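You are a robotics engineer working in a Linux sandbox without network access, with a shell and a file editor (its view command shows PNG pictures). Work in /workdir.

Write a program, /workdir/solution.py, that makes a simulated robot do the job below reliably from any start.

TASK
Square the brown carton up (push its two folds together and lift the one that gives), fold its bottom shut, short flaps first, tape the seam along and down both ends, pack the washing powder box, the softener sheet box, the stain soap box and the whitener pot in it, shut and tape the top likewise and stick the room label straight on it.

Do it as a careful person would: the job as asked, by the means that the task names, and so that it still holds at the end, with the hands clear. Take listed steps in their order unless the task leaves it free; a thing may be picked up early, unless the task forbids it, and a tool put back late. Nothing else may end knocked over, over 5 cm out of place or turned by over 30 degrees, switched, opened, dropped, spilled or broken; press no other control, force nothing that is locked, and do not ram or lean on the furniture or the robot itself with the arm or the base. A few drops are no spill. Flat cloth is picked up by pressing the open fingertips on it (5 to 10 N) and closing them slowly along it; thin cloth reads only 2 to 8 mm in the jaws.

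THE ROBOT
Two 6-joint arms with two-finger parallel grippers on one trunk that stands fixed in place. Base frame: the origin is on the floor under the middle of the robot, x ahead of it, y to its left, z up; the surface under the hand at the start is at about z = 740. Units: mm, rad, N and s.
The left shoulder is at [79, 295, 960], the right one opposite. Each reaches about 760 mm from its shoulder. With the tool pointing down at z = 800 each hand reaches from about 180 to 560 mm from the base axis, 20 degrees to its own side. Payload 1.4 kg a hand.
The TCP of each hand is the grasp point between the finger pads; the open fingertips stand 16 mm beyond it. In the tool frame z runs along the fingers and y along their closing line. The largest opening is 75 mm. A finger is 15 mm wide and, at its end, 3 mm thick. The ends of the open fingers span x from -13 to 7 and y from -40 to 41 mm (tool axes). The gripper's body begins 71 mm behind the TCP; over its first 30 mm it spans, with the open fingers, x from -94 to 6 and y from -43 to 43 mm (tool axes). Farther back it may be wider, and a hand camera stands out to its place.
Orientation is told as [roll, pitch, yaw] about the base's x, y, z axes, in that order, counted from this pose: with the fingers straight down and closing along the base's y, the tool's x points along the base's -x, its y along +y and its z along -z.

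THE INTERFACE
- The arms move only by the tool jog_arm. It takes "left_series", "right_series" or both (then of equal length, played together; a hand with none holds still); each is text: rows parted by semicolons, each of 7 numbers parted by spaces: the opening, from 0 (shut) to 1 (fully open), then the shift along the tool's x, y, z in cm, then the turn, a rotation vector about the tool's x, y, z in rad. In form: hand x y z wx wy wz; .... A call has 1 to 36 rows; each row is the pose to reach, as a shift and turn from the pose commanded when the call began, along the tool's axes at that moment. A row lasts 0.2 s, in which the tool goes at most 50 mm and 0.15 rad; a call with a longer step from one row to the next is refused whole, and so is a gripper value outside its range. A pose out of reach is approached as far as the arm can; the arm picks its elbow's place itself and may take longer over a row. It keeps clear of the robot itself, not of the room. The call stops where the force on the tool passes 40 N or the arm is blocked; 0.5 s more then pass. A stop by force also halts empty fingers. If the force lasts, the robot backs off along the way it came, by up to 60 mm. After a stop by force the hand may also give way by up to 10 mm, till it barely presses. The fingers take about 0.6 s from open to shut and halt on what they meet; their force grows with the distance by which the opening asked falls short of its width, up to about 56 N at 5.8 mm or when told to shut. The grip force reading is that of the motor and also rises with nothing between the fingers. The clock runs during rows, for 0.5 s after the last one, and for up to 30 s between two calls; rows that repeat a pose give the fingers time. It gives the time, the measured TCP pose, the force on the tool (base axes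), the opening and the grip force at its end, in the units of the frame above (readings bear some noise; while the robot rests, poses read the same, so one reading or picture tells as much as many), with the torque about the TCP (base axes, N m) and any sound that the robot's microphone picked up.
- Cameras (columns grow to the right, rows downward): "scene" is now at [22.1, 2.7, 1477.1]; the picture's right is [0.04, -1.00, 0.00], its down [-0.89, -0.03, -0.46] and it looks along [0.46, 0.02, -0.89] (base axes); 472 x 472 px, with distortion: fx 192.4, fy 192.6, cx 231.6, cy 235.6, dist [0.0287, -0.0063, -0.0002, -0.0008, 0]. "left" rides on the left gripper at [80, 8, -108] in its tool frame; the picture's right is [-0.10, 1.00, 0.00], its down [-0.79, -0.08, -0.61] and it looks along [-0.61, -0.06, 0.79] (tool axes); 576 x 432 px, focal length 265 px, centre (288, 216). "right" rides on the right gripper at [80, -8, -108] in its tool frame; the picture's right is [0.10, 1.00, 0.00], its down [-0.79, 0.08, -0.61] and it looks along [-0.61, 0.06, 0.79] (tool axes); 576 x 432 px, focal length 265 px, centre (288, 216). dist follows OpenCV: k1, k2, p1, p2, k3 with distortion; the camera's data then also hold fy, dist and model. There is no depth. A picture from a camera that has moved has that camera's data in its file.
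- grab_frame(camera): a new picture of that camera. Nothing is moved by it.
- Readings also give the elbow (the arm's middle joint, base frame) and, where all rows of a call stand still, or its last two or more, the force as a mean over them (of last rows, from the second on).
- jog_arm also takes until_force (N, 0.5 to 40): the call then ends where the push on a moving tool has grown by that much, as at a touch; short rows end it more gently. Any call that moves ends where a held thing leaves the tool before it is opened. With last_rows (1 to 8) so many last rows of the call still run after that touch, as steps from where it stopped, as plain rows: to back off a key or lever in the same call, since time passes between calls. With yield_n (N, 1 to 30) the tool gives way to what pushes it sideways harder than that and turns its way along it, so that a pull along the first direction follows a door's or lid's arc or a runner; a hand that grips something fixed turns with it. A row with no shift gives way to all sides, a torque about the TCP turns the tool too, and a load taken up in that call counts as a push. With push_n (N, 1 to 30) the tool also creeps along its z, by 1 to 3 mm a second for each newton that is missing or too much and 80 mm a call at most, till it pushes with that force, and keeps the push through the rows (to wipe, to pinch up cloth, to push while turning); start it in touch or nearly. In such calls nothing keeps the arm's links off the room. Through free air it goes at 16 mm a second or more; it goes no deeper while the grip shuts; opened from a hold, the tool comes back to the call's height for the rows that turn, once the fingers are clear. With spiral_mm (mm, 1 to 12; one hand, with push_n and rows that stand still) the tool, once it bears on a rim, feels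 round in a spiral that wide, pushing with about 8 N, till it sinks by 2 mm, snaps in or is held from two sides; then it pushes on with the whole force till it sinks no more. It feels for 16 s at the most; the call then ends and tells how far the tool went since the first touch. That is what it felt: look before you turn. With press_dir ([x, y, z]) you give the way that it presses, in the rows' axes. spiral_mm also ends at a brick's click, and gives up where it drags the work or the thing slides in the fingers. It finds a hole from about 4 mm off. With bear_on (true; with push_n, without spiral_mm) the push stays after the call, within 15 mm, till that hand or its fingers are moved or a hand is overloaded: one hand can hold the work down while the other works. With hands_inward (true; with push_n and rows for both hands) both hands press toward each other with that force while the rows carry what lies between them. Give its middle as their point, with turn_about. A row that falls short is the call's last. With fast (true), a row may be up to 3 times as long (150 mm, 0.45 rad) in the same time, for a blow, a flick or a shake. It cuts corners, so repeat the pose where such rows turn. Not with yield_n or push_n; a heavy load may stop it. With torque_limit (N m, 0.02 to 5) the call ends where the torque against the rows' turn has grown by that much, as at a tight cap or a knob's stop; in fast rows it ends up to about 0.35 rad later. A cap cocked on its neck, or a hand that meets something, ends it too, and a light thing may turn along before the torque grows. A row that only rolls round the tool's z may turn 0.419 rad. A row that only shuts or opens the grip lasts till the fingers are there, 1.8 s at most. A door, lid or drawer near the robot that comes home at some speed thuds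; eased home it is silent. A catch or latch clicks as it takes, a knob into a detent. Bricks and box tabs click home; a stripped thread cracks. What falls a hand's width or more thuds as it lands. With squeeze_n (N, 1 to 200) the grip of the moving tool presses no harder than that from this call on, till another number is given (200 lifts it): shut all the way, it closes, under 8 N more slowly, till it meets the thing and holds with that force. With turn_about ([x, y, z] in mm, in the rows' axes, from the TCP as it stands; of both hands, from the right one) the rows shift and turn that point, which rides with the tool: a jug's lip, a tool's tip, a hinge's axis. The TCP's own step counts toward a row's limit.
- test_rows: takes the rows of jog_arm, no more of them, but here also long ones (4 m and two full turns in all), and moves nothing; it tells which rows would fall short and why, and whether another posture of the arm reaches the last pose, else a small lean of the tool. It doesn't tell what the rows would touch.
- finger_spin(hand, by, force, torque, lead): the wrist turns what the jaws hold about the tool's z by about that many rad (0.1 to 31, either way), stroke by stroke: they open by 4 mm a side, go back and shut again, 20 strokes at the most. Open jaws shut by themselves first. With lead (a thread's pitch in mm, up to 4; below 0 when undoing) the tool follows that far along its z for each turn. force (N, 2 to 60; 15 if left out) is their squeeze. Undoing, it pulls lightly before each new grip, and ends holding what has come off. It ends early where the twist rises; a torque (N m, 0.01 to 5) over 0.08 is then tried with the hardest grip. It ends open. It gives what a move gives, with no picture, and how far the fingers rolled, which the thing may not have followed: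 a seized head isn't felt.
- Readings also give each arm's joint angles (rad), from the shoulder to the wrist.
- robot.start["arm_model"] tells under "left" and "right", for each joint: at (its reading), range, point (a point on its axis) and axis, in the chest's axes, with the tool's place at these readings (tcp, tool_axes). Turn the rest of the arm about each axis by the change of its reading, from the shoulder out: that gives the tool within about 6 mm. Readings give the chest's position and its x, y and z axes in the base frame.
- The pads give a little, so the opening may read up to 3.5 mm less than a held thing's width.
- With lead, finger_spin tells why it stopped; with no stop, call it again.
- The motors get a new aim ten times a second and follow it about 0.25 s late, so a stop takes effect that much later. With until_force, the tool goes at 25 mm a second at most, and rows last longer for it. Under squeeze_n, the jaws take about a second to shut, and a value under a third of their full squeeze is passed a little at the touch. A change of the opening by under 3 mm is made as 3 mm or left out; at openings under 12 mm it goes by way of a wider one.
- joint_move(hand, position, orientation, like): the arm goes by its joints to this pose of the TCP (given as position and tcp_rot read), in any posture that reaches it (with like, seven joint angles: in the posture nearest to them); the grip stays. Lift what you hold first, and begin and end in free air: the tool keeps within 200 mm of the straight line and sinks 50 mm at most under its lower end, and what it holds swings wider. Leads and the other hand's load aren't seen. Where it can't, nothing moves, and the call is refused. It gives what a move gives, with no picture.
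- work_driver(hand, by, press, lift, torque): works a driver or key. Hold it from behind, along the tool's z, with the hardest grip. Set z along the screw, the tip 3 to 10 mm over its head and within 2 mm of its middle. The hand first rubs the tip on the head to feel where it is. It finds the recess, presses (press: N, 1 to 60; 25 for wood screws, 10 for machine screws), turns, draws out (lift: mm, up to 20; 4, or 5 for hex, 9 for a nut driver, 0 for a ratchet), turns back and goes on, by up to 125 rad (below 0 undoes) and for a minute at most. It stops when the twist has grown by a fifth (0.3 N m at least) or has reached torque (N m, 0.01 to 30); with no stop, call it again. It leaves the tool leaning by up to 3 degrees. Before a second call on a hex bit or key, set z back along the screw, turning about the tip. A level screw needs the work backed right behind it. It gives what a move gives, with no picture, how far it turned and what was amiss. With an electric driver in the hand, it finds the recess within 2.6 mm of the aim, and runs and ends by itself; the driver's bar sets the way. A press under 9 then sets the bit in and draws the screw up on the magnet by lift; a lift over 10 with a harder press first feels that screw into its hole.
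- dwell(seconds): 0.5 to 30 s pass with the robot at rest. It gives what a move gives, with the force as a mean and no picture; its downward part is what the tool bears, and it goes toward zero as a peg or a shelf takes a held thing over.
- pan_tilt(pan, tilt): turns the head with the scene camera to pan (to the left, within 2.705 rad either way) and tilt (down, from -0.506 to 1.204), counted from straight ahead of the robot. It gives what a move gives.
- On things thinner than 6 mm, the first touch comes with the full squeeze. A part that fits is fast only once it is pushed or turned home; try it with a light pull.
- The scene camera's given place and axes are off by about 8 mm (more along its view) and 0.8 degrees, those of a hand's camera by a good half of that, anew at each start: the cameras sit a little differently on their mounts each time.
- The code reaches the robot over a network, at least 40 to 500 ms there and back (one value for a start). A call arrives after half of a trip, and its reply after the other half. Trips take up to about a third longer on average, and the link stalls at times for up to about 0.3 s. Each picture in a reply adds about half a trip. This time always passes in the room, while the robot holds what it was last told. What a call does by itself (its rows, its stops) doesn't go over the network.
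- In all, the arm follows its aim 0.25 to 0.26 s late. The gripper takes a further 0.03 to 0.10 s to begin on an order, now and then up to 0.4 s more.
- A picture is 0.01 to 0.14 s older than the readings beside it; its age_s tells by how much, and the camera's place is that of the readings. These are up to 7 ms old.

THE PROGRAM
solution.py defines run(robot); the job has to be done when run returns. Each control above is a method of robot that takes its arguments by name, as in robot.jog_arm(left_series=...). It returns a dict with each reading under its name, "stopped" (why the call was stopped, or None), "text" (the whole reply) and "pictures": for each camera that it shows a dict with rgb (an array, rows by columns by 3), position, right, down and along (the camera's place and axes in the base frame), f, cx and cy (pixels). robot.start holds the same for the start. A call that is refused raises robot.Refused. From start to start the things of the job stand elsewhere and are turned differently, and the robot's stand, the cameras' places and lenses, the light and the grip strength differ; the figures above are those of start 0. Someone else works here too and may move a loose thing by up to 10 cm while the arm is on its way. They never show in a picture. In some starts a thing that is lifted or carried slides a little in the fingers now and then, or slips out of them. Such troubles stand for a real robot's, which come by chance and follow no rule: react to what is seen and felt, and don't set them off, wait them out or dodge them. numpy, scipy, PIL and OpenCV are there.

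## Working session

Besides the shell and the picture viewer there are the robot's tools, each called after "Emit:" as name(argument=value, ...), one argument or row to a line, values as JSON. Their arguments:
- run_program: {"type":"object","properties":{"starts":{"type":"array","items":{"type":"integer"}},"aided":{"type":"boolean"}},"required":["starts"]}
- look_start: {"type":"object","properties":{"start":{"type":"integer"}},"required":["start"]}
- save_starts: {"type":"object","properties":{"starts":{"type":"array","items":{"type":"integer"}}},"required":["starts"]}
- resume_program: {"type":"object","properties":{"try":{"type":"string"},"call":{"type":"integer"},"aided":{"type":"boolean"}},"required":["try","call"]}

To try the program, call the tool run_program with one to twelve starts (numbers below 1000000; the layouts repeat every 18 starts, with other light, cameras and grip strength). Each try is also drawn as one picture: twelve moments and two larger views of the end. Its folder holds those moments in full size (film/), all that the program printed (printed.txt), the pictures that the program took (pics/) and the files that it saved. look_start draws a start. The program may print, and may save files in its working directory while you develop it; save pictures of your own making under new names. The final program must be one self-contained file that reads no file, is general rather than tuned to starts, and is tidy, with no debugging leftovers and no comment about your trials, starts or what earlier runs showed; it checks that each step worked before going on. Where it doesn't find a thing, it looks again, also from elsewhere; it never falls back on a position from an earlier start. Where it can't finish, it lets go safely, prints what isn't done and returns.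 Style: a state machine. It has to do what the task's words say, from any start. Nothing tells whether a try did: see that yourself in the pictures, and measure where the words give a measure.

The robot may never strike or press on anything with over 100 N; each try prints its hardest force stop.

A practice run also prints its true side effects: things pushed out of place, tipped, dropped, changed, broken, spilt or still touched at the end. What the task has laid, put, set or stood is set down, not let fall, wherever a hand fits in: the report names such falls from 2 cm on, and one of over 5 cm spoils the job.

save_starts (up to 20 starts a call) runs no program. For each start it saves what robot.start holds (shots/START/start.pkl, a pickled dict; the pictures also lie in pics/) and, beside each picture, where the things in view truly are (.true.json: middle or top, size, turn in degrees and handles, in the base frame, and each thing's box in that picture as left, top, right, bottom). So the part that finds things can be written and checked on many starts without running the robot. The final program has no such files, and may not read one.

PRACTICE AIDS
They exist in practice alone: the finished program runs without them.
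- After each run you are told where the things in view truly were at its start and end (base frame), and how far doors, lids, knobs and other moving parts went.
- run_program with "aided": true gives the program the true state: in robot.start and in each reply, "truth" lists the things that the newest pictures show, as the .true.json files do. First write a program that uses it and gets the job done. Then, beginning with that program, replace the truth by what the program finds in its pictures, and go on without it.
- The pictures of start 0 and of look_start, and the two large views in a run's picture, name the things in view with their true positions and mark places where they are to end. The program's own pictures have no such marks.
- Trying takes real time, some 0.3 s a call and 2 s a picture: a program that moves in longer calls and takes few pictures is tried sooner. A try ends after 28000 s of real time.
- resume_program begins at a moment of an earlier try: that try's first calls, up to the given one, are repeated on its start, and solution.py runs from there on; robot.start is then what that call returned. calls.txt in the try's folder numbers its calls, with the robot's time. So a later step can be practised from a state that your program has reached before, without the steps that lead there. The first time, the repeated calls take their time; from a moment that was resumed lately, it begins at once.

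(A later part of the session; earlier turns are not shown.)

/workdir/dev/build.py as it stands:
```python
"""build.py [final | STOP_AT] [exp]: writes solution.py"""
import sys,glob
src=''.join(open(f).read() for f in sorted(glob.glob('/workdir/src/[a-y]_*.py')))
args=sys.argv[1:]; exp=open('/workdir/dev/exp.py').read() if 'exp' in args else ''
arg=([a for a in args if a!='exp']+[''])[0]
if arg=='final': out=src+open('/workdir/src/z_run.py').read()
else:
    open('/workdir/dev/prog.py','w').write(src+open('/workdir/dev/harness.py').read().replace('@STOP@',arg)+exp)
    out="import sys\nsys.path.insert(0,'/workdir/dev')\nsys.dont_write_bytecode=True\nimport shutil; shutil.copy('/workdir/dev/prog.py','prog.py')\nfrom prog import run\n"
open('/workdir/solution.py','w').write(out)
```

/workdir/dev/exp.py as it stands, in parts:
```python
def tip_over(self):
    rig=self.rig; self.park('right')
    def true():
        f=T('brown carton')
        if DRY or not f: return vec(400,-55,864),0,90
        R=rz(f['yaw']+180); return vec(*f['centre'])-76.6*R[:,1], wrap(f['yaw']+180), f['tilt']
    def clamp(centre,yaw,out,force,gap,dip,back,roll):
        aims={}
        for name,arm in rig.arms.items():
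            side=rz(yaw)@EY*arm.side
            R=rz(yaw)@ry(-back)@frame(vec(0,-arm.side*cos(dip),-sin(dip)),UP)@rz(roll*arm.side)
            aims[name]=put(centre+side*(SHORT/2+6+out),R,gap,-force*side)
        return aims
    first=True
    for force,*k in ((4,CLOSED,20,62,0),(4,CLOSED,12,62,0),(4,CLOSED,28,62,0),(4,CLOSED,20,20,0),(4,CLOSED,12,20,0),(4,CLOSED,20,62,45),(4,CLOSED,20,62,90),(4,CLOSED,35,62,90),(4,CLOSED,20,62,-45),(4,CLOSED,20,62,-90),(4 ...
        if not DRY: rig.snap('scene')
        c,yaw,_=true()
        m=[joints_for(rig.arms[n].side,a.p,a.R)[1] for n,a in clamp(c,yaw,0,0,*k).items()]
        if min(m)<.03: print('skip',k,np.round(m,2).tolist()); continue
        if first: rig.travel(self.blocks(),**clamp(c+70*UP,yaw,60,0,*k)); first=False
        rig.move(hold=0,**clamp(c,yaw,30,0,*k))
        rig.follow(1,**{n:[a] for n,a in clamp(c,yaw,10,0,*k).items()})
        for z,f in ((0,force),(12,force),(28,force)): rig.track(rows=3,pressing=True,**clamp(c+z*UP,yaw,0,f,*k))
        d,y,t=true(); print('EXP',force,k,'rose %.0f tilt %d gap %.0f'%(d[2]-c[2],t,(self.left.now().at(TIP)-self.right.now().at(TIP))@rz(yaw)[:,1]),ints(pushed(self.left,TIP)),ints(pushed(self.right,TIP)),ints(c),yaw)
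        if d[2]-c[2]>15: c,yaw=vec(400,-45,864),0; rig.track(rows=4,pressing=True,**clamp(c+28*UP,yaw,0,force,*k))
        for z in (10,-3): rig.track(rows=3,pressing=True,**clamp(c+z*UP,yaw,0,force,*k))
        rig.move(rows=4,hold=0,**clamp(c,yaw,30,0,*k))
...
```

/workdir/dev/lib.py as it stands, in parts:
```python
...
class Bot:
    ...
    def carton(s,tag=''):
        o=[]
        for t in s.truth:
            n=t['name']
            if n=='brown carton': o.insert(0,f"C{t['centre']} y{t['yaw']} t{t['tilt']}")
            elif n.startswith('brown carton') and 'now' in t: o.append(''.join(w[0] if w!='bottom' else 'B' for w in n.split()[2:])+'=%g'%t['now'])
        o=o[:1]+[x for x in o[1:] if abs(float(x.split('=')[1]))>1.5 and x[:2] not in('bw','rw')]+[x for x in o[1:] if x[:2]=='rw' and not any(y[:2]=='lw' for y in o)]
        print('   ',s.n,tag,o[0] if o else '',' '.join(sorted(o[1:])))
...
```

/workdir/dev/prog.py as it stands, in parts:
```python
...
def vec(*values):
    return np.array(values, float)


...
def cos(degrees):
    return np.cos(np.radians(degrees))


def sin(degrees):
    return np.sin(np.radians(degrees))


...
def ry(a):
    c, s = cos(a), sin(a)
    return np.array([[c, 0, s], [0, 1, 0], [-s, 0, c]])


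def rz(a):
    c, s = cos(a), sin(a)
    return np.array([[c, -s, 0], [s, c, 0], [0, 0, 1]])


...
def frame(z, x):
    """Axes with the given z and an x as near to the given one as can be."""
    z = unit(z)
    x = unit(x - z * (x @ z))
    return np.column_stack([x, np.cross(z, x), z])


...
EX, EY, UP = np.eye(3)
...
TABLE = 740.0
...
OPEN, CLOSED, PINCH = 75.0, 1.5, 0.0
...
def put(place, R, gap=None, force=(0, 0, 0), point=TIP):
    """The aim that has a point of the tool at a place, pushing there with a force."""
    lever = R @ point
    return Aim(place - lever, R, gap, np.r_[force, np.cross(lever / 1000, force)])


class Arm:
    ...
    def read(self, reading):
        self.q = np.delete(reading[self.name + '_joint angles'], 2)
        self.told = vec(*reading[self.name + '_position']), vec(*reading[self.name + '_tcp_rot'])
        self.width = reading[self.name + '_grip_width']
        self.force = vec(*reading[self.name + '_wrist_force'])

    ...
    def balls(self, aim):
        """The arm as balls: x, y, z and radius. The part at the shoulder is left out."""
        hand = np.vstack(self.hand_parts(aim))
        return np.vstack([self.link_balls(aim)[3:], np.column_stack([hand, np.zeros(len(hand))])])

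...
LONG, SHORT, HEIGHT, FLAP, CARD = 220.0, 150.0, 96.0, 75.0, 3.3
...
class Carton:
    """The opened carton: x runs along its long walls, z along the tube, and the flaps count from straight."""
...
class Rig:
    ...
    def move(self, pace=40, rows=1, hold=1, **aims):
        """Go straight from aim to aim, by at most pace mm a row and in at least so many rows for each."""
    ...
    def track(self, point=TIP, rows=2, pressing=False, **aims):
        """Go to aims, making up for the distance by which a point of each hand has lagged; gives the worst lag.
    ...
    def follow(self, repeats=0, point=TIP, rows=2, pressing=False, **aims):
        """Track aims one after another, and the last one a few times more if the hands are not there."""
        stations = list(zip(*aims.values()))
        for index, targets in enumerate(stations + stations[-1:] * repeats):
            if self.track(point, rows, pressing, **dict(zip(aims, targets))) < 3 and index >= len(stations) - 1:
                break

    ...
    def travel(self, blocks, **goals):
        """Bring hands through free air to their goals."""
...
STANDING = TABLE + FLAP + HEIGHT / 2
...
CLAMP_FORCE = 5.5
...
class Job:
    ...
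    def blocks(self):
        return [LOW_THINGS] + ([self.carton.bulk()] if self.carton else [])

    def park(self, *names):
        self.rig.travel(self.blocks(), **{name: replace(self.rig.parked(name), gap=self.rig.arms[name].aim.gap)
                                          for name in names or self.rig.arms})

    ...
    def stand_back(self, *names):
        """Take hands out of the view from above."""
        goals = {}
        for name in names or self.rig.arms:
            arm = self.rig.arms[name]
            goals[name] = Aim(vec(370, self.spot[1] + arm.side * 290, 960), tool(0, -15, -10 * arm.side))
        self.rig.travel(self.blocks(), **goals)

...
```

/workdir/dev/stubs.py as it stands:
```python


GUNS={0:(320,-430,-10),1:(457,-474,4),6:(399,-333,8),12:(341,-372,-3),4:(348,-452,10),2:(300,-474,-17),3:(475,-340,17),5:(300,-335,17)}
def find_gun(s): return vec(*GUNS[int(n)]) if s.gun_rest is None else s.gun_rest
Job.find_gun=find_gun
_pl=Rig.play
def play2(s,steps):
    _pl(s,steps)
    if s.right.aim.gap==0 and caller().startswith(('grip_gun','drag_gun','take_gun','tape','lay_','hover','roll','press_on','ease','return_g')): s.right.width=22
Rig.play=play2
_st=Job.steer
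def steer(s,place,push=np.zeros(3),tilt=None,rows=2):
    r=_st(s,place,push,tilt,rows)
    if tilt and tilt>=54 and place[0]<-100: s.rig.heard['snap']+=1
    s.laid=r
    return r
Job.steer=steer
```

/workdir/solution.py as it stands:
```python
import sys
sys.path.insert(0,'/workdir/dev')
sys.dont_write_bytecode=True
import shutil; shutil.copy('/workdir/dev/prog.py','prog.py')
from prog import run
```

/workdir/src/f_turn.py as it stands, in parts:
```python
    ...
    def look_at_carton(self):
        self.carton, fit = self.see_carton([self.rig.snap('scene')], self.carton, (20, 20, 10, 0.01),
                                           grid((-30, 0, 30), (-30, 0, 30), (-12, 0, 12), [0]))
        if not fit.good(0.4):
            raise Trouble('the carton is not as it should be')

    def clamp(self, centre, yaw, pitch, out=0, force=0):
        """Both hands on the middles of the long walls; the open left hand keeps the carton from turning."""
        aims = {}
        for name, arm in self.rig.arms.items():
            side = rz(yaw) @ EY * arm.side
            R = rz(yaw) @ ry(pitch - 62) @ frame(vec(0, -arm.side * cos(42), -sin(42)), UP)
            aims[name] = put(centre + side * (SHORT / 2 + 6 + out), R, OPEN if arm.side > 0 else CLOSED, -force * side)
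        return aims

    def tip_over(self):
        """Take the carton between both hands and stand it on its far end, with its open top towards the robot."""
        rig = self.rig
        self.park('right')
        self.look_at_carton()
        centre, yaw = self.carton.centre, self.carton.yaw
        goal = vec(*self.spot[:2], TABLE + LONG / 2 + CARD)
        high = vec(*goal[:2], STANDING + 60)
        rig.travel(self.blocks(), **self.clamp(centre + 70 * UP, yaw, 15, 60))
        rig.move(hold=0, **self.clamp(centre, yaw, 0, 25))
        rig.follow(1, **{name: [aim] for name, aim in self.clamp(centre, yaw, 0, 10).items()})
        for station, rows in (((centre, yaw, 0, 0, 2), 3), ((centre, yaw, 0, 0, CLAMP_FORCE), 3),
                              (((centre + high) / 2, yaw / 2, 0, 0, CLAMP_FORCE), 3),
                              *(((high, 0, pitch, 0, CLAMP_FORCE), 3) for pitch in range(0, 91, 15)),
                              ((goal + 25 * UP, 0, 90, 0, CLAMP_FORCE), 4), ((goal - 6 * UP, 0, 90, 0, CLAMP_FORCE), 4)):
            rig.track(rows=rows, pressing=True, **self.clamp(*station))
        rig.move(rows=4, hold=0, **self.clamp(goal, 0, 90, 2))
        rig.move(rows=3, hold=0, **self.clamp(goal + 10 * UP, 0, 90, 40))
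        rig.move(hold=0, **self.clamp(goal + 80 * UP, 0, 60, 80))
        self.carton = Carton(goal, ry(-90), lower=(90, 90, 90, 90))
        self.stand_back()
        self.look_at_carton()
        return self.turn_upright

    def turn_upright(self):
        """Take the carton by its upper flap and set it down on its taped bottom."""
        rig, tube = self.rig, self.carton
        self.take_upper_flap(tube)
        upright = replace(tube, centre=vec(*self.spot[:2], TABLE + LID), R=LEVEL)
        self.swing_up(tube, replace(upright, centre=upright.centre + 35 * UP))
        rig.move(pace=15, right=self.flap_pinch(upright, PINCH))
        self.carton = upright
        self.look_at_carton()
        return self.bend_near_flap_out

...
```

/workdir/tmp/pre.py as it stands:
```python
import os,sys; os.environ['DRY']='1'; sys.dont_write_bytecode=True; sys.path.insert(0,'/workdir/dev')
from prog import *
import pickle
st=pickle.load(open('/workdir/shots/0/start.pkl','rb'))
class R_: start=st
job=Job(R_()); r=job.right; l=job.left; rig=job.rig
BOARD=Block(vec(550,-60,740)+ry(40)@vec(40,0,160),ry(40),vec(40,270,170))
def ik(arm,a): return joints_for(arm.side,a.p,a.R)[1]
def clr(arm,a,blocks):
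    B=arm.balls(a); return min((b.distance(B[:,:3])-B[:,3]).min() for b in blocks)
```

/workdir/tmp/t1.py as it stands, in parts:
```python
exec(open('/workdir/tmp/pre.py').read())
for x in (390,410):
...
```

```bash
cd /workdir && sed -n '/== 238/,$p' runs/091_start4/log.txt | cut -c1-200 | grep -v "^ *#" | awk '/EXP/{n++} n==1||n==4||n==5' | cut -c1-150 | sed 's/tip_over:[0-9]* //' | grep -v "     f" | cut -c1-135
```

```text
EXP 5.5 (1.5, 1.5) 42 62 [398.  -56.5 864. ] -3.0
241 l[405,86,931] e[-1,1,-3] r1 w1 F4 r[389,-199,929] e[-1,-1,-5] r2 w1 F3 mid(397,-56,864) y177 t90 bBf=90 fBf=90 lw=89 rBf=91
242 l[393,50,851] e[-10,0,-13] r4 w1 F5 r[380,-160,852] e[-13,2,-12] r5 w1 F4 mid(397,-56,864) y177 t90 bBf=90 fBf=90 lw=89 rBf=91
243 l[402,34,863] e[-1,0,-1] r1 w1 F7 r[390,-147,863] e[-3,0,-1] r1 w1 F5 mid(397,-59,864) y177 t90 bBf=90 fBf=90 lw=89 rBf=91
244 l[402,35,862] e[-1,0,-2] r1 w1 F5 r[397,-148,865] e[2,0,0] r0 w1 F5 mid(397,-59,864) y177 t90 bBf=90 fBf=90 lw=89 rBf=91
245 l[406,29,863] e[3,5,-2] r1 w1 F9 r[393,-141,862] e[0,-3,-2] r1 w1 F6 mid(397,-63,864) y176 t90 bBf=90 fBf=90 lw=89 rBf=91
246 l[404,29,863] e[3,4,-3] r1 w1 F9 r[392,-140,861] e[-2,-3,-4] r2 w1 F9 mid(396,-63,864) y174 t90 bBf=90 fBf=90 lw=89 rBf=91
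247 l[402,29,874] e[2,4,-3] r1 w1 F9 r[393,-140,873] e[-1,-3,-4] r2 w1 F9 mid(396,-63,864) y174 t90 bBf=90 fBf=90 lw=89 rBf=91
248 l[402,29,883] e[2,4,-4] r1 w1 F9 r[394,-140,884] e[-1,-3,-3] r1 w1 F9 mid(396,-63,864) y174 t90 bBf=90 fBf=90 lw=89 rBf=91
249 l[402,29,896] e[1,4,-3] r1 w1 F10 r[393,-140,895] e[-2,-3,-4] r2 w1 F9 mid(396,-63,864) y174 t90 bBf=90 fBf=90 lw=89 rBf=91
250 l[402,29,894] e[1,4,-5] r1 w1 F10 r[396,-140,897] e[1,-3,-3] r1 w1 F9 mid(396,-63,864) y174 t90 bBf=90 fBf=90 lw=89 rBf=91
251 l[400,29,871] e[-1,4,-7] r2 w1 F12 r[392,-140,874] e[-1,-3,-4] r2 w1 F11 mid(396,-63,864) y174 t90 bBf=90 fBf=90 lw=89 rBf=91
252 l[402,28,862] e[0,4,-5] r2 w1 F13 r[395,-141,863] e[1,-3,-2] r2 w1 F11 mid(396,-63,864) y174 t90 bBf=90 fBf=90 lw=89 rBf=91
253 l[401,50,862] e[-2,0,-2] r0 w1 F3 r[393,-163,862] e[1,0,-2] r0 w1 F7 mid(396,-64,864) y174 t90 bBf=90 fBf=90 lw=89 rBf=91
EXP 8 (75.0, 75.0) 20 62 [396.3 -77.9 864. ] -8.0
280 l[409,27,864] e[-2,0,0] r0 w75 F5 r[381,-183,860] e[0,0,-4] r0 w75 F7 mid(394,-78,864) y172 t90 bBf=90 fBf=90 lw=89 rBf=91
281 l[407,13,864] e[-2,1,0] r1 w75 F7 r[381,-168,865] e[-3,0,1] r1 w75 F6 mid(394,-78,864) y172 t90 bBf=90 fBf=90 lw=89 rBf=91
282 l[410,12,866] e[0,1,3] r0 w75 F7 r[387,-169,865] e[1,-1,2] r0 w75 F6 mid(394,-78,864) y172 t90 bBf=90 fBf=90 lw=89 rBf=91
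283 l[410,4,866] e[2,3,4] r0 w75 F10 r[382,-160,864] e[-3,-3,2] r0 w75 F9 mid(393,-85,864) y171 t90 bBf=90 fBf=90 lw=89 rBf=91
284 l[409,3,866] e[2,1,5] r0 w75 F12 r[383,-159,864] e[-3,-2,2] r1 w75 F13 mid(394,-85,864) y171 t90 bBf=90 fBf=90 lw=89 rBf=91
285 l[407,4,868] e[1,2,-2] r1 w75 F12 r[379,-158,867] e[-9,0,-6] r2 w75 F12 mid(390,-83,867) y170 t89 bBf=90 fBf=90 lw=89 rBf=91
286 l[408,4,884] e[1,2,0] r1 w75 F11 r[383,-158,881] e[-8,0,-6] r2 w75 F12 mid(393,-83,881) y171 t90 bBf=90 fBf=90 lw=89 rBf=91
287 l[408,4,898] e[2,2,3] r1 w75 F12 r[385,-159,894] e[-7,0,-6] r2 w75 F12 mid(393,-84,895) y171 t90 bBf=90 fBf=90 lw=89 rBf=91
288 l[408,4,897] e[2,2,3] r1 w75 F12 r[385,-159,894] e[-8,0,-7] r3 w75 F13 mid(393,-83,895) y171 t90 bBf=90 fBf=90 lw=89 rBf=91
289 l[410,4,878] e[4,2,6] r1 w75 F13 r[383,-158,877] e[-9,1,-3] r3 w75 F14 mid(393,-83,876) y170 t89 bBf=90 fBf=90 lw=89 rBf=91
290 l[411,4,866] e[6,2,10] r1 w74 F13 r[386,-158,865] e[-8,0,-1] r2 w75 F14 mid(395,-83,864) y171 t90 bBf=90 fBf=90 lw=89 rBf=91
291 l[409,28,859] e[-2,1,-5] r1 w75 F7 r[380,-182,860] e[-2,1,-4] r1 w75 F7 mid(396,-84,864) y171 t90 bBf=90 fBf=90 lw=89 rBf=91
EXP 8 (75.0, 75.0) 20 20 [397.  -83.7 864. ] -9.0
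293 l[415,22,860] e[2,1,-4] r1 w75 F5 r[382,-188,865] e[2,0,1] r2 w75 F5 mid(396,-84,864) y171 t90 bBf=90 fBf=90 lw=89 rBf=91
294 l[407,7,860] e[-4,1,-4] r1 w75 F3 r[377,-173,861] e[-6,1,-3] r1 w75 F7 mid(395,-84,864) y171 t90 bBf=90 fBf=90 lw=89 rBf=91
295 l[411,6,863] e[-2,0,-4] r1 w75 F5 r[385,-175,864] e[-1,-1,-2] r1 w75 F4 mid(395,-85,864) y171 t90 bBf=90 fBf=90 lw=89 rBf=91
296 l[411,-1,862] e[-1,3,-5] r1 w75 F7 r[383,-166,863] e[-3,-2,-2] r1 w75 F9 mid(396,-90,864) y170 t90 bBf=90 fBf=90 lw=89 rBf=91
297 l[410,-2,861] e[-2,2,-7] r1 w75 F13 r[384,-165,863] e[-3,-1,-3] r1 w75 F12 mid(396,-90,864) y170 t90 bBf=90 fBf=90 lw=89 rBf=91
298 l[410,-2,874] e[-1,1,-7] r1 w75 F12 r[384,-165,874] e[-3,-1,-3] r1 w75 F11 mid(396,-90,864) y170 t90 bBf=90 fBf=90 lw=89 rBf=91
299 l[410,-2,885] e[-1,2,-5] r1 w75 F12 r[388,-165,884] e[1,-2,-3] r2 w75 F9 mid(396,-90,864) y170 t90 bBf=90 fBf=90 lw=89 rBf=91
300 l[409,-2,895] e[-2,2,-7] r1 w75 F11 r[382,-164,896] e[-2,-1,-3] r1 w75 F12 mid(395,-91,864) y168 t90 bBf=90 fBf=90 lw=89 rBf=91
301 l[409,-2,895] e[-2,2,-7] r1 w75 F10 r[384,-164,896] e[-2,-1,-3] r1 w75 F9 mid(395,-91,864) y168 t90 bBf=90 fBf=90 lw=89 rBf=91
302 l[410,-2,882] e[-2,2,1] r1 w75 F13 r[383,-164,878] e[-3,-1,1] r1 w75 F11 mid(396,-89,864) y170 t90 bBf=90 fBf=90 lw=89 rBf=91
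303 l[410,-2,865] e[-2,2,2] r1 w75 F13 r[383,-164,863] e[-4,0,1] r1 w75 F9 mid(396,-89,864) y170 t90 bBf=90 fBf=90 lw=89 rBf=91
304 l[414,22,860] e[0,1,-4] r1 w75 F5 r[383,-189,865] e[3,0,1] r1 w75 F6 mid(396,-90,864) y170 t90 bBf=90 fBf=90 lw=89 rBf=91
```

```bash
cd /workdir && python - <<'E'
s=open('dev/exp.py').read()
i=s.index("    for force,*k in"); j=s.index("\n",i)
s=s[:i]+"    for force,*k in ((4,55,22,60,0),(4,55,22,40,0),(4,55,22,20,0),(4,CLOSED,22,20,0),(4,55,22,0,0),(4,CLOSED,22,0,0),(4,55,22,-25,0),(8,55,22,20,0),(8,OPEN,22,20,0),(8,OPEN,22,60,0)):"+s[j:]
s=s.replace("vec(400,-45,864),0;","vec(400,-30,864),-6;")
open('dev/exp.py','w').write(s)
E
python dev/build.py exp && FROM=tip_over python dev/dry2.py 4 2>&1 | tail -30 | cut -c1-200
```

```text
    plan take_uppe:1169 ['right'] spare -2
EXP 4 [55, 22, 60, 0] rose 0 tilt 90 gap 162 [0,-4,0] [0,4,0] [400,-55,864] 0
EXP 4 [55, 22, 40, 0] rose 0 tilt 90 gap 162 [0,-4,0] [0,4,0] [400,-55,864] 0
skip [55, 22, 20, 0] [-0.01, 0.33]
skip [1.5, 22, 20, 0] [-0.01, 0.33]
skip [55, 22, 0, 0] [-0.12, 0.35]
skip [1.5, 22, 0, 0] [-0.12, 0.35]
skip [55, 22, -25, 0] [-0.2, 0.38]
skip [55, 22, 20, 0] [-0.01, 0.33]
skip [75.0, 22, 20, 0] [-0.01, 0.33]
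EXP 8 [75.0, 22, 60, 0] rose 0 tilt 90 gap 162 [0,-8,0] [0,8,0] [400,-55,864] 0
get_ready@0 calibrate@5 place_flat@39 open_carton@48 stand_up@74 square_up@81 fold_short_flaps@91 fold_long_flaps@124 take_gun@137 tape_far_end@155 tape_seam@174 tape_near_end@200 lay_gun_down@217 tip
```

Emit:
resume_program(
  try="090_start4",
  call=238,
  aided=true,
)

```text
start 4: the program ran to its end; ended at 563 s after 104 calls; force stops 0; side effects: none; picture: runs/093_start4/film.png
truly, at the start (base frame, mm): brown carton middle [338.0, -48.0, 742.0], turned -110.0 degrees; washing powder box middle [328.0, 229.0, 760.0], turned 9.0 degrees; brown carton inside top [299.0, -34.0, 818.0], turned -110.0 degrees; softener sheet box middle [315.0, 313.0, 757.0], turned 9.0 degrees; stain soap box middle [259.0, 397.0, 757.0], turned 9.0 degrees; whitener pot middle [344.0, 410.0, 764.0], turned 9.0 degrees; room label middle [580.0, -457.0, 815.0], turned -79.0 degrees; brown carton left wall middle [350.0, -15.0, 748.0], turned to 2.0 degrees (shut 90.0, open 0.0); brown carton back wall middle [287.0, -189.0, 751.0], turned to 178.0 degrees (shut 90.0, open 0.0); brown carton front bottom flap middle [257.0, -19.0, 742.0], turned to 0.0 degrees (shut 90.0, open 0.0); brown carton left bottom flap middle [273.0, 13.0, 748.0], turned to 0.0 degrees (shut 90.0, open 0.0); brown carton front top flap middle [419.0, -78.0, 742.0], turned to 0.0 degrees (shut 90.0, open 0.0); brown carton left top flap middle [428.0, -43.0, 748.0], turned to 0.0 degrees (shut 90.0, open 0.0); brown carton back bottom flap middle [206.0, -160.0, 751.0], turned to 0.0 degrees (shut 90.0, open 0.0); brown carton back top flap middle [368.0, -219.0, 751.0], turned to 0.0 degrees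 (shut 90.0, open 0.0); goods tray middle [315.0, 316.0, 746.0], turned 9.0 degrees
truly, at the end (base frame, mm): brown carton middle [411.0, 40.0, 864.0], turned 173.0 degrees; washing powder box middle [328.0, 229.0, 760.0], turned 9.0 degrees; brown carton inside top [401.0, -36.0, 906.0], turned 173.0 degrees; softener sheet box middle [315.0, 313.0, 757.0], turned 9.0 degrees; stain soap box middle [259.0, 397.0, 757.0], turned 9.0 degrees; whitener pot middle [344.0, 410.0, 764.0], turned 9.0 degrees; room label middle [580.0, -457.0, 815.0], turned -79.0 degrees; brown carton back wall middle [390.0, -112.0, 864.0], turned to 91.0 degrees (shut 90.0, open 0.0); brown carton front bottom flap middle [406.0, 2.0, 912.0], turned to 90.2 degrees (shut 90.0, open 0.0); brown carton back bottom flap middle [394.0, -74.0, 912.0], turned to 90.2 degrees (shut 90.0, open 0.0); brown carton front top flap middle [411.0, 40.0, 778.0], turned to 0.0 degrees (shut 90.0, open 0.0); brown carton back top flap middle [390.0, -112.0, 778.0], turned to 0.0 degrees (shut 90.0, open 0.0); brown carton right bottom flap middle [327.0, -28.0, 908.0], turned to 90.9 degrees (shut 90.0, open 0.0); brown carton right wall middle [289.0, -23.0, 864.0], turned to 89.0 degrees (shut 90.0, open 0.0); brown carton right top flap middle [290.0, -22.0, 782.0], turned to 1.1 degrees (shut 90.0, open 0.0); goods tray middle [315.0, 316.0, 746.0], turned 9.0 degrees
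truly, parts that move: brown carton left wall turns from 90 (shut) to 0 (open) degrees: 2 at the start, 2 to 2 on the way, 2 at the end; brown carton back wall turns from 90 (shut) to 0 (open) degrees: 178 at the start, 91 to 178 on the way, 91 at the end; brown carton front bottom flap turns from 90 (shut) to 0 (open) degrees: 0 at the start, 0 to 90.3 on the way, 90.2 at the end; brown carton left bottom flap turns from 90 (shut) to 0 (open) degrees: 0 at the start, 0 to 0 on the way, 0 at the end; brown carton front top flap turns from 90 (shut) to 0 (open) degrees: 0 at the start, -0.1 to 0.6 on the way, 0 at the end; brown carton left top flap turns from 90 (shut) to 0 (open) degrees: 0 at the start, 0 to 0 on the way, 0 at the end; brown carton back bottom flap turns from 90 (shut) to 0 (open) degrees: 0 at the start, 0 to 90.4 on the way, 90.2 at the end; brown carton back top flap turns from 90 (shut) to 0 (open) degrees: 0 at the start, 0 to 0 on the way, 0 at the end
resume 090_start4/ck_238_tip_over.sig 0.0
EXP 4 [55, 22, 60, 0] rose 26 tilt 90 gap 167 [-1,-5,0] [1,5,1] [398,-56,864] -3.0
EXP 4 [55, 22, 40, 0] rose 6 tilt 86 gap 166 [-1,-4,1] [1,5,0] [400,-37,864] -5.0
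EXP 4 [55, 22, 20, 0] rose 0 tilt 90 gap 166 [-1,-4,0] [1,6,0] [411,-45,864] -6.0
EXP 4 [1.5, 22, 20, 0] rose 0 tilt 90 gap 167 [-1,-5,0] [1,6,0] [412,-53,864] -7.0
EXP 4 [55, 22, 0, 0] rose 0 tilt 90 gap 166 [-1,-5,0] [2,7,-1] [410,-61,864] -9.0
EXP 4 [1.5, 22, 0, 0] rose 0 tilt 90 gap 166 [-1,-5,0] [2,7,0] [411,-68,864] -10.0
EXP 4 [55, 22, -25, 0] rose 0 tilt 90 gap 167 [0,-5,0] [2,6,0] [409,-75,864] -12.0
EXP 8 [55, 22, 20, 0] rose 0 tilt 90 gap 165 [0,-9,0] [2,9,-1] [408,-83,864] -13.0
EXP 8 [75.0, 22, 20, 0] rose 0 tilt 90 gap 164 [-2,-8,0] [3,10,0] [407,-90,864] -15.0
EXP 8 [75.0, 22, 60, 0] rose 21 tilt 89 gap 164 [-3,-7,1] [3,8,1] [408,-97,864] -17.0
tip_over@238 end@342 clock 563 real 226 mid(400,-36,864) y173 t90 bBf=90 fBf=90 lw=89 rBf=90
```

```bash
cd /workdir && python - <<'E'
s=open('src/f_turn.py').read()
i=s.index("    def clamp("); j=s.index("    def turn_upright")
s=s[:i]+'''    def clamp(self, centre, yaw, pitch, out=0, force=0):
        """Both hands' fingertips on the middles of the long walls."""
        aims = {}
        for name, arm in self.rig.arms.items():
            side = rz(yaw) @ EY * arm.side
            R = rz(yaw) @ ry(pitch - 62) @ frame(vec(0, -arm.side * cos(24), -sin(24)), UP)
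            aims[name] = put(centre + side * (SHORT / 2 + 6 + out), R, 55, -force * side)
        return aims

    def tip_over(self):
        """Take the carton between both hands and stand it on its far end, with its open top towards the robot."""
        rig = self.rig
        self.park('right')
        self.look_at_carton()
        centre, yaw = self.carton.centre, self.carton.yaw
        goal = vec(*self.spot[:2], TABLE + LONG / 2 + CARD)
        high = vec(*goal[:2], STANDING + 60)
        rig.travel(self.blocks(), **self.clamp(centre + 70 * UP, yaw, 0, 60))
        rig.move(hold=0, **self.clamp(centre, yaw, 0, 30))
        rig.follow(1, **{name: [aim] for name, aim in self.clamp(centre, yaw, 0, 10).items()})
        for station, rows in (((centre, yaw, 0, 0, CLAMP_FORCE), 3),
                              (((centre + high) / 2, yaw / 2 - 3, 0, 0, CLAMP_FORCE), 3),
                              *(((high, -6, pitch, 0, CLAMP_FORCE), 3) for pitch in range(0, 91, 15)),
                              ((goal + 25 * UP, -6, 90, 0, CLAMP_FORCE), 4), ((goal - 6 * UP, -6, 90, 0, CLAMP_FORCE), 4)):
            rig.track(rows=rows, pressing=True, **self.clamp(*station))
        rig.move(rows=4, hold=0, **self.clamp(goal, -6, 90, 2))
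        rig.move(rows=3, hold=0, **self.clamp(goal + 10 * UP, -6, 90, 40))
        rig.move(hold=0, **self.clamp(goal + 80 * UP, -6, 60, 80))
        self.carton = Carton(goal, rz(-6) @ ry(-90), lower=(90, 90, 90, 90))
        self.stand_back()
        self.look_at_carton()
        return self.turn_upright

'''+s[j:]
open('src/f_turn.py','w').write(s)
E
python dev/build.py && FROM=tip_over python dev/dry2.py 4 2>&1 | tail -30 | cut -c1-200
```

```text
    plan take_uppe:1169 ['right'] spare -2
    plan bend_near:1610 ['left'] spare -0
    bend_near:1610 l ik 0.05@20/22 [0.83, 0.66, 1.01, 1.49, 1.4, -0.74]
get_ready@0 calibrate@5 place_flat@39 open_carton@48 stand_up@74 square_up@81 fold_short_flaps@91 fold_long_flaps@124 take_gun@137 tape_far_end@155 tape_seam@174 tape_near_end@200 lay_gun_down@217 tip
```

Emit:
resume_program(
  try="090_start4",
  call=238,
  aided=true,
)

```text
start 4: the program ran to its end; ended at 492 s after 26 calls; force stops 0; side effects: none; picture: runs/094_start4/film.png
truly, at the start (base frame, mm): brown carton middle [338.0, -48.0, 742.0], turned -110.0 degrees; washing powder box middle [328.0, 229.0, 760.0], turned 9.0 degrees; brown carton inside top [299.0, -34.0, 818.0], turned -110.0 degrees; softener sheet box middle [315.0, 313.0, 757.0], turned 9.0 degrees; stain soap box middle [259.0, 397.0, 757.0], turned 9.0 degrees; whitener pot middle [344.0, 410.0, 764.0], turned 9.0 degrees; room label middle [580.0, -457.0, 815.0], turned -79.0 degrees; brown carton left wall middle [350.0, -15.0, 748.0], turned to 2.0 degrees (shut 90.0, open 0.0); brown carton back wall middle [287.0, -189.0, 751.0], turned to 178.0 degrees (shut 90.0, open 0.0); brown carton front bottom flap middle [257.0, -19.0, 742.0], turned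 to 0.0 degrees (shut 90.0, open 0.0); brown carton left bottom flap middle [273.0, 13.0, 748.0], turned to 0.0 degrees (shut 90.0, open 0.0); brown carton front top flap middle [419.0, -78.0, 742.0], turned to 0.0 degrees (shut 90.0, open 0.0); brown carton left top flap middle [428.0, -43.0, 748.0], turned to 0.0 degrees (shut 90.0, open 0.0); brown carton back bottom flap middle [206.0, -160.0, 751.0], turned to 0.0 degrees (shut 90.0, open 0.0); brown carton back top flap middle [368.0, -219.0, 751.0], turned to 0.0 degrees (shut 90.0, open 0.0); goods tray middle [315.0, 316.0, 746.0], turned 9.0 degrees
truly, at the end (base frame, mm): brown carton middle [423.0, 26.0, 864.0], turned 174.0 degrees; washing powder box middle [328.0, 229.0, 760.0], turned 9.0 degrees; brown carton inside top [415.0, -50.0, 906.0], turned 174.0 degrees; softener sheet box middle [315.0, 313.0, 757.0], turned 9.0 degrees; stain soap box middle [259.0, 397.0, 757.0], turned 9.0 degrees; whitener pot middle [344.0, 410.0, 764.0], turned 9.0 degrees; room label middle [580.0, -457.0, 815.0], turned -79.0 degrees; brown carton right bottom flap middle [341.0, -42.0, 908.0], turned to 90.7 degrees (shut 90.0, open 0.0); brown carton right wall middle [303.0, -38.0, 864.0], turned to 89.0 degrees (shut 90.0, open 0.0); brown carton front bottom flap middle [419.0, -12.0, 912.0], turned to 90.3 degrees (shut 90.0, open 0.0); brown carton back bottom flap middle [409.0, -88.0, 912.0], turned to 90.3 degrees (shut 90.0, open 0.0); brown carton back wall middle [404.0, -126.0, 864.0], turned to 91.0 degrees (shut 90.0, open 0.0); brown carton right top flap middle [303.0, -38.0, 782.0], turned to 1.0 degrees (shut 90.0, open 0.0); brown carton front top flap middle [423.0, 26.0, 778.0], turned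 to 1.0 degrees (shut 90.0, open 0.0); goods tray middle [315.0, 316.0, 746.0], turned 9.0 degrees; carton leaflet middle [664.0, -112.0, 873.0], turned -88.0 degrees
truly, parts that move: brown carton left wall turns from 90 (shut) to 0 (open) degrees: 2 at the start, 2 to 2 on the way, 2 at the end; brown carton back wall turns from 90 (shut) to 0 (open) degrees: 178 at the start, 91 to 178 on the way, 91 at the end; brown carton front bottom flap turns from 90 (shut) to 0 (open) degrees: 0 at the start, 0 to 90.3 on the way, 90.3 at the end; brown carton left bottom flap turns from 90 (shut) to 0 (open) degrees: 0 at the start, 0 to 0 on the way, 0 at the end; brown carton front top flap turns from 90 (shut) to 0 (open) degrees: 0 at the start, 0 to 1.5 on the way, 1 at the end; brown carton left top flap turns from 90 (shut) to 0 (open) degrees: 0 at the start, 0 to 0 on the way, 0 at the end; brown carton back bottom flap turns from 90 (shut) to 0 (open) degrees: 0 at the start, 0 to 90.4 on the way, 90.3 at the end; brown carton back top flap turns from 90 (shut) to 0 (open) degrees: 0 at the start, 0 to 0 on the way, 0 at the end
resume 090_start4/ck_238_tip_over.sig 0.0
TROUBLE 264 turn_upright the right hand missed the flap mid(413,-50,864) y174 t90 bBf=90 fBf=90 lw=89 rBf=90
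tip_over@238 turn_upright@260 end@264 clock 492 real 64 mid(413,-50,864) y174 t90 bBf=90 fBf=90 lw=89 rBf=90
```

```bash
cd /workdir && sed -n '/== 238/,$p' runs/094_start4/log.txt | grep -v "^ *#" | sed 's/tip_over:[0-9]* //; s/bBf.*//' | cut -c1-150
```

```text
== 238 tip_over clock 0
   fit see_carto:1156 [-0.1 -0.2 -0.1 -0. ] 55 / 96 mid(397,-56,864) y177 t90 
   seen [398.1 -50.7 863. ] yaw -5.3 corner 88.0 [90, 90, 90, 90]
241 l[411,90,931] e[0,1,-2] r1 w56 F4 r[386,-192,931] e[0,-1,-2] r1 w55 F4 mid(397,-56,864) y177 t90 
242 l[400,60,855] e[-8,0,-8] r4 w56 F5 r[379,-159,856] e[-9,2,-7] r4 w55 F4 mid(397,-56,864) y177 t90 
243 l[405,39,865] e[-1,-1,2] r1 w56 F7 r[386,-140,862] e[-4,1,-1] r1 w55 F5 mid(397,-56,864) y177 t90 
244 l[407,39,864] e[-1,-1,2] r0 w56 F6 r[394,-142,864] e[2,0,0] r0 w55 F3 mid(397,-56,864) y177 t90 
245 l[410,33,863] e[4,2,2] r1 w56 F11 r[386,-132,863] e[-5,0,0] r1 w55 F11 mid(399,-57,864) y174 t90 
246 l[411,40,888] e[6,1,-3] r2 w56 F8 r[387,-123,889] e[-7,1,-4] r1 w55 F9 mid(399,-48,889) y174 t90 
247 l[409,48,923] e[5,1,-1] r2 w56 F8 r[391,-116,921] e[-5,0,-5] r1 w55 F9 mid(401,-40,922) y176 t91 
248 l[410,49,922] e[6,2,-2] r2 w56 F5 r[395,-116,922] e[-2,0,-5] r0 w55 F8 mid(401,-39,921) y176 t92 
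249 l[403,46,924] e[0,-1,-1] r1 w56 F5 r[396,-113,928] e[1,3,1] r2 w55 F5 mid(396,-43,864) y173 t90 
250 l[403,41,928] e[-3,-6,4] r2 w56 F7 r[392,-112,928] e[0,4,4] r2 w55 F7 mid(393,-43,864) y173 t90 
251 l[407,39,925] e[-2,-7,4] r2 w56 F9 r[393,-111,925] e[0,4,4] r2 w55 F7 mid(393,-43,864) y173 t90 
252 l[408,39,925] e[-2,-7,4] r2 w56 F8 r[392,-111,924] e[0,5,4] r2 w55 F6 mid(393,-43,864) y173 t90 
253 l[410,37,931] e[0,-9,12] r4 w56 F9 r[395,-110,931] e[3,6,12] r4 w55 F5 mid(392,-43,864) y173 t90 
254 l[415,36,927] e[7,-10,57] r11 w55 F15 r[399,-110,927] e[8,6,57] r13 w54 F15 mid(397,-42,864) y172 t90 
255 l[427,37,921] e[23,-10,104] r22 w54 F23 r[408,-113,921] e[22,2,104] r25 w53 F29 mid(409,-43,864) y172 t90 
256 l[429,40,924] e[20,-8,71] r17 w55 F10 r[410,-113,923] e[18,5,70] r18 w54 F12 mid(410,-42,864) y172 t90 
257 l[419,85,865] e[6,0,2] r2 w56 F5 r[391,-155,865] e[4,1,2] r1 w55 F6 mid(413,-50,864) y174 t90 
258 l[417,126,930] e[0,1,-3] r1 w56 F8 r[383,-195,930] e[-1,0,-3] r1 w55 F6 mid(413,-50,864) y174 t90 
   fit see_carto:1156 [ 26.8 -15.3  -1.2   0. ] 49 / 82 mid(413,-50,864) y174 t90 
   seen [426.8 -50.3 853.3] yaw -7.2 corner 90.0 [0, 0, 0, 0]
== 260 turn_upright clock 478
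262 take_uppe:1169 r[271,-7,998] e[-1,-1,-3] r1 w60 F5 mid(413,-50,864) y174 t90 
263 take_uppe:1170 r[338,-15,967] e[-2,-1,-6] r1 w60 F7 mid(413,-50,864) y174 t90 
264 take_uppe:1171 r[338,-15,968] e[-2,-1,-5] r1 w0 F5 mid(413,-50,864) y174 t90 
TROUBLE the right hand missed the flap
```

```bash
cd /workdir && cat src/e_tape.py
```

```text
    # ------------------------------------------------------------ the tape gun

    def see_gun(self, views, guess, spread):
        fit = fit_outlines(lambda x: gun_scene(views, lying_gun(*x)), guess, spread,
                           (5, 3, 3) if len(views[0].rgb) == len(views[0].rgb[0]) else (30, 20, 12, 8, 5, 3))
        return fit.x if fit.good(0.2, 18) else None

    def find_gun(self):
        """Where the gun lies on its side: x, y and yaw."""
        view = self.rig.snap('scene')
        guesses = []
        for points in view.patches(ORANGE, GUN_LEVEL + 24, 3000)[:3]:
            hub = (points.min(0) + points.max(0)) / 2
            guesses += [np.r_[(hub - rz(yaw) @ HUB)[:2] + (x, y), yaw]
                        for x, y, yaw in grid((-20, 0, 20), (-20, 0, 20), range(-180, 180, 10))]
        if guesses:
            best = best_overlap(lambda x: gun_scene([view], lying_gun(*x))[:1], guesses)
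            found = self.see_gun([view], best, (15, 15, 8))
            if found is not None:
                return found
        raise Trouble('the tape gun is not to be seen')

    def grip_gun(self, place, grip):
        """Close the right hand on the gun's handle; gives where the gun lies."""
        rig = self.rig
        above = lying_gun(*place).carry(grip).shifted(75 * UP, gap=OPEN)
        rig.travel(self.blocks(), right=above)
        place = self.see_gun([rig.snap('right')], place, (15, 15, 6))
        if place is None:
            raise Trouble('the tape gun is not where it was')
        aim = replace(lying_gun(*place).carry(grip), gap=60)
        rig.move(pace=25, hold=0, right=aim.shifted(25 * UP))
        rig.follow(2, right=[aim])
        rig.move(rows=4, right=replace(self.right.aim, gap=PINCH))
        if not 18 < self.right.width < 27:
            raise Trouble('the right hand missed the handle')
        return place

    def let_go_of_gun(self):
        self.right.carry()
        self.hold = None
        aim = replace(self.right.now(), gap=60)
        self.rig.move(rows=3, hold=0, right=aim)
        self.rig.move(pace=25, right=aim.shifted(100 * UP))

    def drag_gun(self, place, goal):
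        """Slide and turn the gun on the table."""
        place = self.grip_gun(place, DRAG_GRIP)
        grip = lying_gun(*place).inverse().carry(replace(self.right.now(), gap=PINCH))
        way = [lying_gun(*(place + (goal - place) * t)).carry(grip) for t in np.linspace(0, 1, 9)[1:]]
        self.rig.move(pace=20, hold=0, right=way)
        self.rig.follow(2, right=way[-1:])
        self.let_go_of_gun()

    def see_hold(self, lifted=True):
        """Find how the gun sits in the right hand: how deep while it lies flat, how it has turned when lifted."""
        view, hand = self.rig.snap('right'), self.right.now()
        before = self.hold if lifted else WORK_GRIP.inverse()

        def slid(x):
            turn = from_rotvec(np.radians(x[3:]))
            return before.carry(Aim(HANDLE - turn @ HANDLE + x[:3], turn))

        fit = fit_outlines(lambda x: gun_scene([view], hand.carry(slid(x))), np.zeros(6),
                           (4, 1, 0.7, 1, 2.5, 2) if lifted else (10, 1, 6, 1, 0.4, 2), (45, 30, 20, 12, 8, 5, 3))
        if not fit.good(0.3, 15):
            raise Trouble('the gun sits badly in the hand')
        self.hold = hold = slid(fit.x)
        self.right.carry(hold.p + GUN_POINTS @ hold.R.T, GUN_WEIGHT, hold.at(20 * EX), hold.at(ROLLER))

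    def take_gun(self):
        """Pick up the gun; it is first turned on the table so that the wrist can roll it round the carton."""
        rig = self.rig
        self.park('right')
        place = self.find_gun()
        if self.gun_home is None:
            self.gun_home = place
            x, y = np.clip(place[:2], (330, -470), (390, -430))
            self.gun_rest = vec(x, y, heading(vec(x - 80, y + 245)) + 85)
        if self.right.room(lying_gun(*place).carry(WORK_GRIP), rig.fixed) < 20:
            self.drag_gun(place, self.gun_rest)
            place = self.gun_rest
        self.grip_gun(place, WORK_GRIP)
        self.see_hold(lifted=False)
        rig.move(pace=20, right=self.right.aim.shifted(110 * UP))
        return self.tape_far_end

    def lay_gun_down(self):
        rig = self.rig
        aim = replace(lying_gun(*self.gun_rest).carry(self.hold.inverse()), gap=PINCH)
        rig.travel(self.blocks(), right=aim.shifted(100 * UP))
        rig.move(pace=20, hold=0, right=aim.shifted(20 * UP))
        rig.move(rows=4, right=replace(aim, load=np.r_[-5 * UP, 0, 0, 0]))
        self.let_go_of_gun()
        return self.return_gun if self.packed else self.tip_over

    def return_gun(self):
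        self.drag_gun(self.gun_rest, self.gun_home)
        return None

    # ------------------------------------------------------------ taping

    def roller_at(self, place, push=np.zeros(3), tilt=None):
        """The gun with its roller's axis at a place given from the middle of the seam."""
        carton, (x, _, z) = self.carton, place
        if tilt is None:
            tilt = np.interp(x, (-124, -100, 50, 110, 124), (36, 39, 70, 76, 82)) + max(0, -z) / 10 * (x > 0)
        R, push = carton.R @ ry(tilt) @ rx(90), carton.R @ push
        lever = R @ (ROLLER - HANDLE)
        self.give = np.cross(np.cross(lever, push), lever) / 1000 / GRIP_STIFFNESS
        return put(carton.at(*(place + LID * UP + self.roller_shift)) + self.give, R @ self.hold.R.T, PINCH, push,
                   self.hold.at(ROLLER))

    def roller_now(self):
        place = self.right.now().at(self.hold.at(ROLLER)) - self.give
        return (place - self.carton.centre) @ self.carton.R - LID * UP - self.roller_shift

    def steer(self, place, push=np.zeros(3), tilt=None, rows=2):
        """One step with the gun, while the left hand takes up its push along the seam."""
        aims, rips = dict(right=self.roller_at(place, push, tilt)), self.rig.heard['rip']
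        if self.brace:
            aims['left'] = self.brace(-0.8 * push[0])
            self.left.extra = np.zeros(3)
        self.rig.track(rows=rows, pressing=True, **aims)
        if self.right.width < 15:
            raise Trouble('the gun slipped out of the hand')
        now = self.roller_now()
        if self.rig.heard['rip'] > rips:
            self.laid = now
        return now

    def hover(self, *places):
        """Take the roller through the air."""
        for place in places:
            now = self.steer(vec(*place))
        for _ in range(2):
            if norm(now - places[-1]) > 5:
                now = self.steer(vec(*places[-1]))

    def press_on(self, place, inward):
        self.steer(place, 2.5 * inward)
        self.laid = self.steer(place, TAPE_PRESS * inward, rows=3)
        return self.laid

    def ease(self, back):
        """Take the load off the roller where it is."""
        self.right.extra = np.zeros(3)
        return self.steer(self.roller_now() + 3 * back, rows=5)

    def roll(self, end, inward):
        """Roll tape on up to the end. It is heard as it goes down; where it is not, the roller is off the seam."""
        way, sidesteps = np.cross(EY, inward), [10, -20, 30, -40]
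        left = (end - self.roller_now()) @ way
        for _ in range(40):
            left = max(0, left - (22 if left > 45 else 11))
            now = self.steer(end - left * way, TAPE_PRESS * inward + 1.2 * way)
            if self.rig.heard['snap']:
                raise Trouble('the tape tore')
            if (now - end) @ inward > 25:
                return now
            if (now - self.laid) @ way > 29:
                if not sidesteps:
                    raise Trouble('the tape does not stick')
                left = (end - self.laid) @ way
                self.ease(-way)
                self.roller_shift[1] += sidesteps.pop(0)
                self.hover(end - left * way - 7 * inward)
                self.press_on(end - left * way, inward)
            elif (now - end) @ way > -4:
                return now
        raise Trouble('the roller does not get on')

    def sight_past_gun(self):
        view, gun = self.rig.snap('scene'), self.right.now().carry(self.hold)
        view.hide([gun.p + GUN_POINTS @ gun.R.T], 3)
        carton, fit = self.see_carton([view], self.carton, (8, 2, 1, 0.01))
        if fit.good(0.4):
            self.carton = carton

    def astride(self, z, gap=38, down=0, ahead=0):
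        """The left fingers on both long flaps at the near end."""
        carton = self.carton
        return put(carton.at(-78, 0, LID + z), pointing(carton.yaw, 52), gap, carton.R @ vec(ahead, 0, -down))

    def behind(self, z, down=0, ahead=0):
        """The left fingers on the seam at the far end."""
        carton = self.carton
        return put(carton.at(70, 0, LID + z), pointing(carton.yaw - 75, 50), CLOSED, carton.R @ vec(ahead, 0, -down))

    def tape_far_end(self):
        """Hold the long flaps shut and roll tape up the far end."""
        rig, self.roller_shift = self.rig, np.zeros(3)
        rig.travel(self.blocks(), right=self.roller_at(vec(50, 0, 75)))
        self.see_hold()
        rig.travel(self.blocks(), left=self.astride(80, 60))
        rig.follow(1, left=[self.astride(*station) for station in ((45, 60), (30, 56, 4), (15, 44, 9), (0, 38, 15))],
                   pressing=True)
        self.carton = replace(self.carton, upper=(90, 90, 90, 90))
        rig.move(hold=0, right=[self.roller_at(vec(END + 24, 0, 30), tilt=74), self.roller_at(vec(END + 24, 0, -20))])
        self.hover((END + 18, 0, -50), (END + 10, 0, -50))
        rig.heard.clear()
        self.brace = lambda ahead: self.astride(0, 38, 15, ahead)
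        self.press_on(vec(END, 0, -54), -EX)
        self.roller_shift[0] += np.clip(self.roll(vec(END, 0, -13), -EX)[0] - END, -15, 15)
        self.ease(-UP)
        self.brace = None
        return self.tape_seam

    def tape_seam(self):
        """Roll the tape along the seam, while the left hand changes over to behind the gun."""
        rig = self.rig
        self.hover((END + 5, 0, 2), (END, 0, 18), (100, 0, 19))
        self.roller_shift[2] += np.clip(self.press_on(vec(100, 0, 12), -UP)[2] - 12, -15, 15)
        self.roll(vec(50, 0, 12), -UP)
        rig.move(rows=3, left=[self.astride(0), self.astride(35)])
        rig.move(left=self.astride(45).shifted(190 * EY))
        self.stand_back('left')
        self.roller_shift[2] += self.roll(vec(-66, 0, 12), -UP)[2] - 12
        self.sight_past_gun()
        rig.travel(self.blocks(), left=self.behind(50))
        rig.follow(1, left=[self.behind(15), self.behind(0, 15)], pressing=True)
        now = self.roll(vec(-98, 0, 12), -UP)
        self.roller_shift[2] += np.clip(now[2] - 12, -6, 6)
        return self.tape_near_end

    def tape_near_end(self):
        """Roll the tape down the near end, and tip the gun forward to cut it."""
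        rig = self.rig
        if self.ease(EX)[2] > 0:
            self.hover((-END + 8, 0, 18), (-END - 6, 0, 8), (-END - 7, 0, -13))
        else:
            self.hover((-END - 7, 0, -13))
        self.brace = lambda ahead: self.behind(0, 15, ahead)
        self.press_on(vec(-END, 0, -13), EX)
        self.roll(vec(-END, 0, -54), EX)
        for tilt in range(44, 75, 5):
            self.steer(vec(-END, 0, -54), TAPE_PRESS * EX, tilt)
            if rig.heard['snap']:
                break
        self.right.extra = np.zeros(3)
        self.steer(vec(-END - 3, 0, -50), tilt=tilt, rows=4)
        self.brace = None
        rig.move(hold=0, right=[self.roller_at(vec(-END - 18, 0, -40), tilt=60),
                                self.roller_at(vec(-END - 18, 0, 45), tilt=65)])
        rig.move(left=[self.behind(0), self.behind(60)])
        self.stand_back('left')
        if not rig.heard['snap']:
            raise Trouble('the tape was not cut')
        return self.lay_gun_down
```

```bash
cd /workdir && cat > tmp/s1.py <<'E'
exec(open('/workdir/tmp/pre.py').read())
def cl(arm,centre,yaw,dip,back,gap=OPEN,out=0):
    side=rz(yaw)@EY*arm.side
    R=rz(yaw)@ry(-back)@frame(vec(0,-arm.side*cos(dip),-sin(dip)),UP)
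    return put(centre+side*(SHORT/2+6+out),R,gap)
backs=range(-60,91,15)
print('               ',' '.join('%4d'%b for b in backs))
for c in ((400,-50,864),(380,0,864),(420,-70,864),(400,-35,920),(400,-35,865)):
  print(c)
  for yaw in (3,-5,-15):
    print('%3d'%yaw,'r ik       ',' '.join('%4d'%(100*ik(r,cl(r,vec(*c),yaw,11,b))) for b in backs), ' left', ' '.join('%4d'%(100*ik(l,cl(l,vec(*c),yaw,d,b))) for d,b in((20,62),(25,65),(20,55))))
  print('    low z      ',' '.join('%4d'%((lambda B:(B[:,2]-B[:,3]).min())(r.balls(cl(r,vec(*c),-5,11,b,55)))-740) for b in backs))
  print('    at y       ',' '.join('%4d'%((lambda B:B[(B[:,2]-B[:,3]).argmin(),1])(r.balls(cl(r,vec(*c),-5,11,b,55)))) for b in backs))
E
python tmp/s1.py
```

```text
                 -60  -45  -30  -15    0   15   30   45   60   75   90
(400, -50, 864)
  3 r ik         -14    2   20   20   18   15   13   10    8    6   -6  left   14   10   18
 -5 r ik          12   13   14   15   15   16   17   18   18    6  -20  left   34   31   30
-15 r ik         -98  -92  -72  -55  -39  -23   -9    5   -9  -24  -39  left   27   36   27
    low z         48   40   36   39   48   39   36   40   48   60   71
    at y        -229 -231 -233 -235 -229 -231 -233 -235 -237 -215 -197
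(380, 0, 864)
  3 r ik          12   12   13   15   16   17   18   18   19   12  -13  left   12    6   25
 -5 r ik         -91  -75  -60  -45  -31  -18   -4    8    4  -11  -27  left   32   33   32
-15 r ik         -36  -70  -99  -91  -68  -46  -26  -17  -26  -36  -47  left   18   26   19
    low z         48   40   36   39   48   39   36   40   48   60   71
    at y        -179 -181 -183 -185 -179 -181 -183 -185 -187 -165 -147
(420, -70, 864)
  3 r ik         -27  -13    1   17   21   17   13   10    6    2    0  left   20   17   15
 -5 r ik           3   17   16   16   15   15   14   14   13   13  -12  left   31   34   27
-15 r ik         -55  -51  -42  -32  -21  -10    1   12    5  -12  -30  left   30   40   30
    low z         48   40   36   39   48   39   36   40   48   60   71
    at y        -249 -251 -253 -255 -249 -251 -253 -255 -257 -235 -217
(400, -35, 920)
  3 r ik         -20   -1   19   18   16   15   13   12   10   10    9  left   26   29   20
 -5 r ik           9    8    5    5    9   13   19   21   22   21   -2  left   37   39   34
-15 r ik         -68 -100  -90  -69  -50  -32  -15    1   10   -3  -17  left   24   33   25
    low z        104   96   92   95  104   95   92   96  104  116  127
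    at y        -214 -216 -218 -220 -214 -216 -218 -220 -222 -200 -182
(400, -35, 865)
  3 r ik          -9   11   19   18   16   15   13   12   10   10   -6  left   15   11   20
 -5 r ik           9    8    5    5    9   13   19   21   22    2  -20  left   37   33   34
-15 r ik         -68 -100  -90  -69  -50  -32  -15    0  -12  -25  -38  left   24   33   25
    low z         49   41   37   40   49   40   37   41   49   61   72
    at y        -214 -216 -218 -220 -214 -216 -218 -220 -222 -200 -182
```

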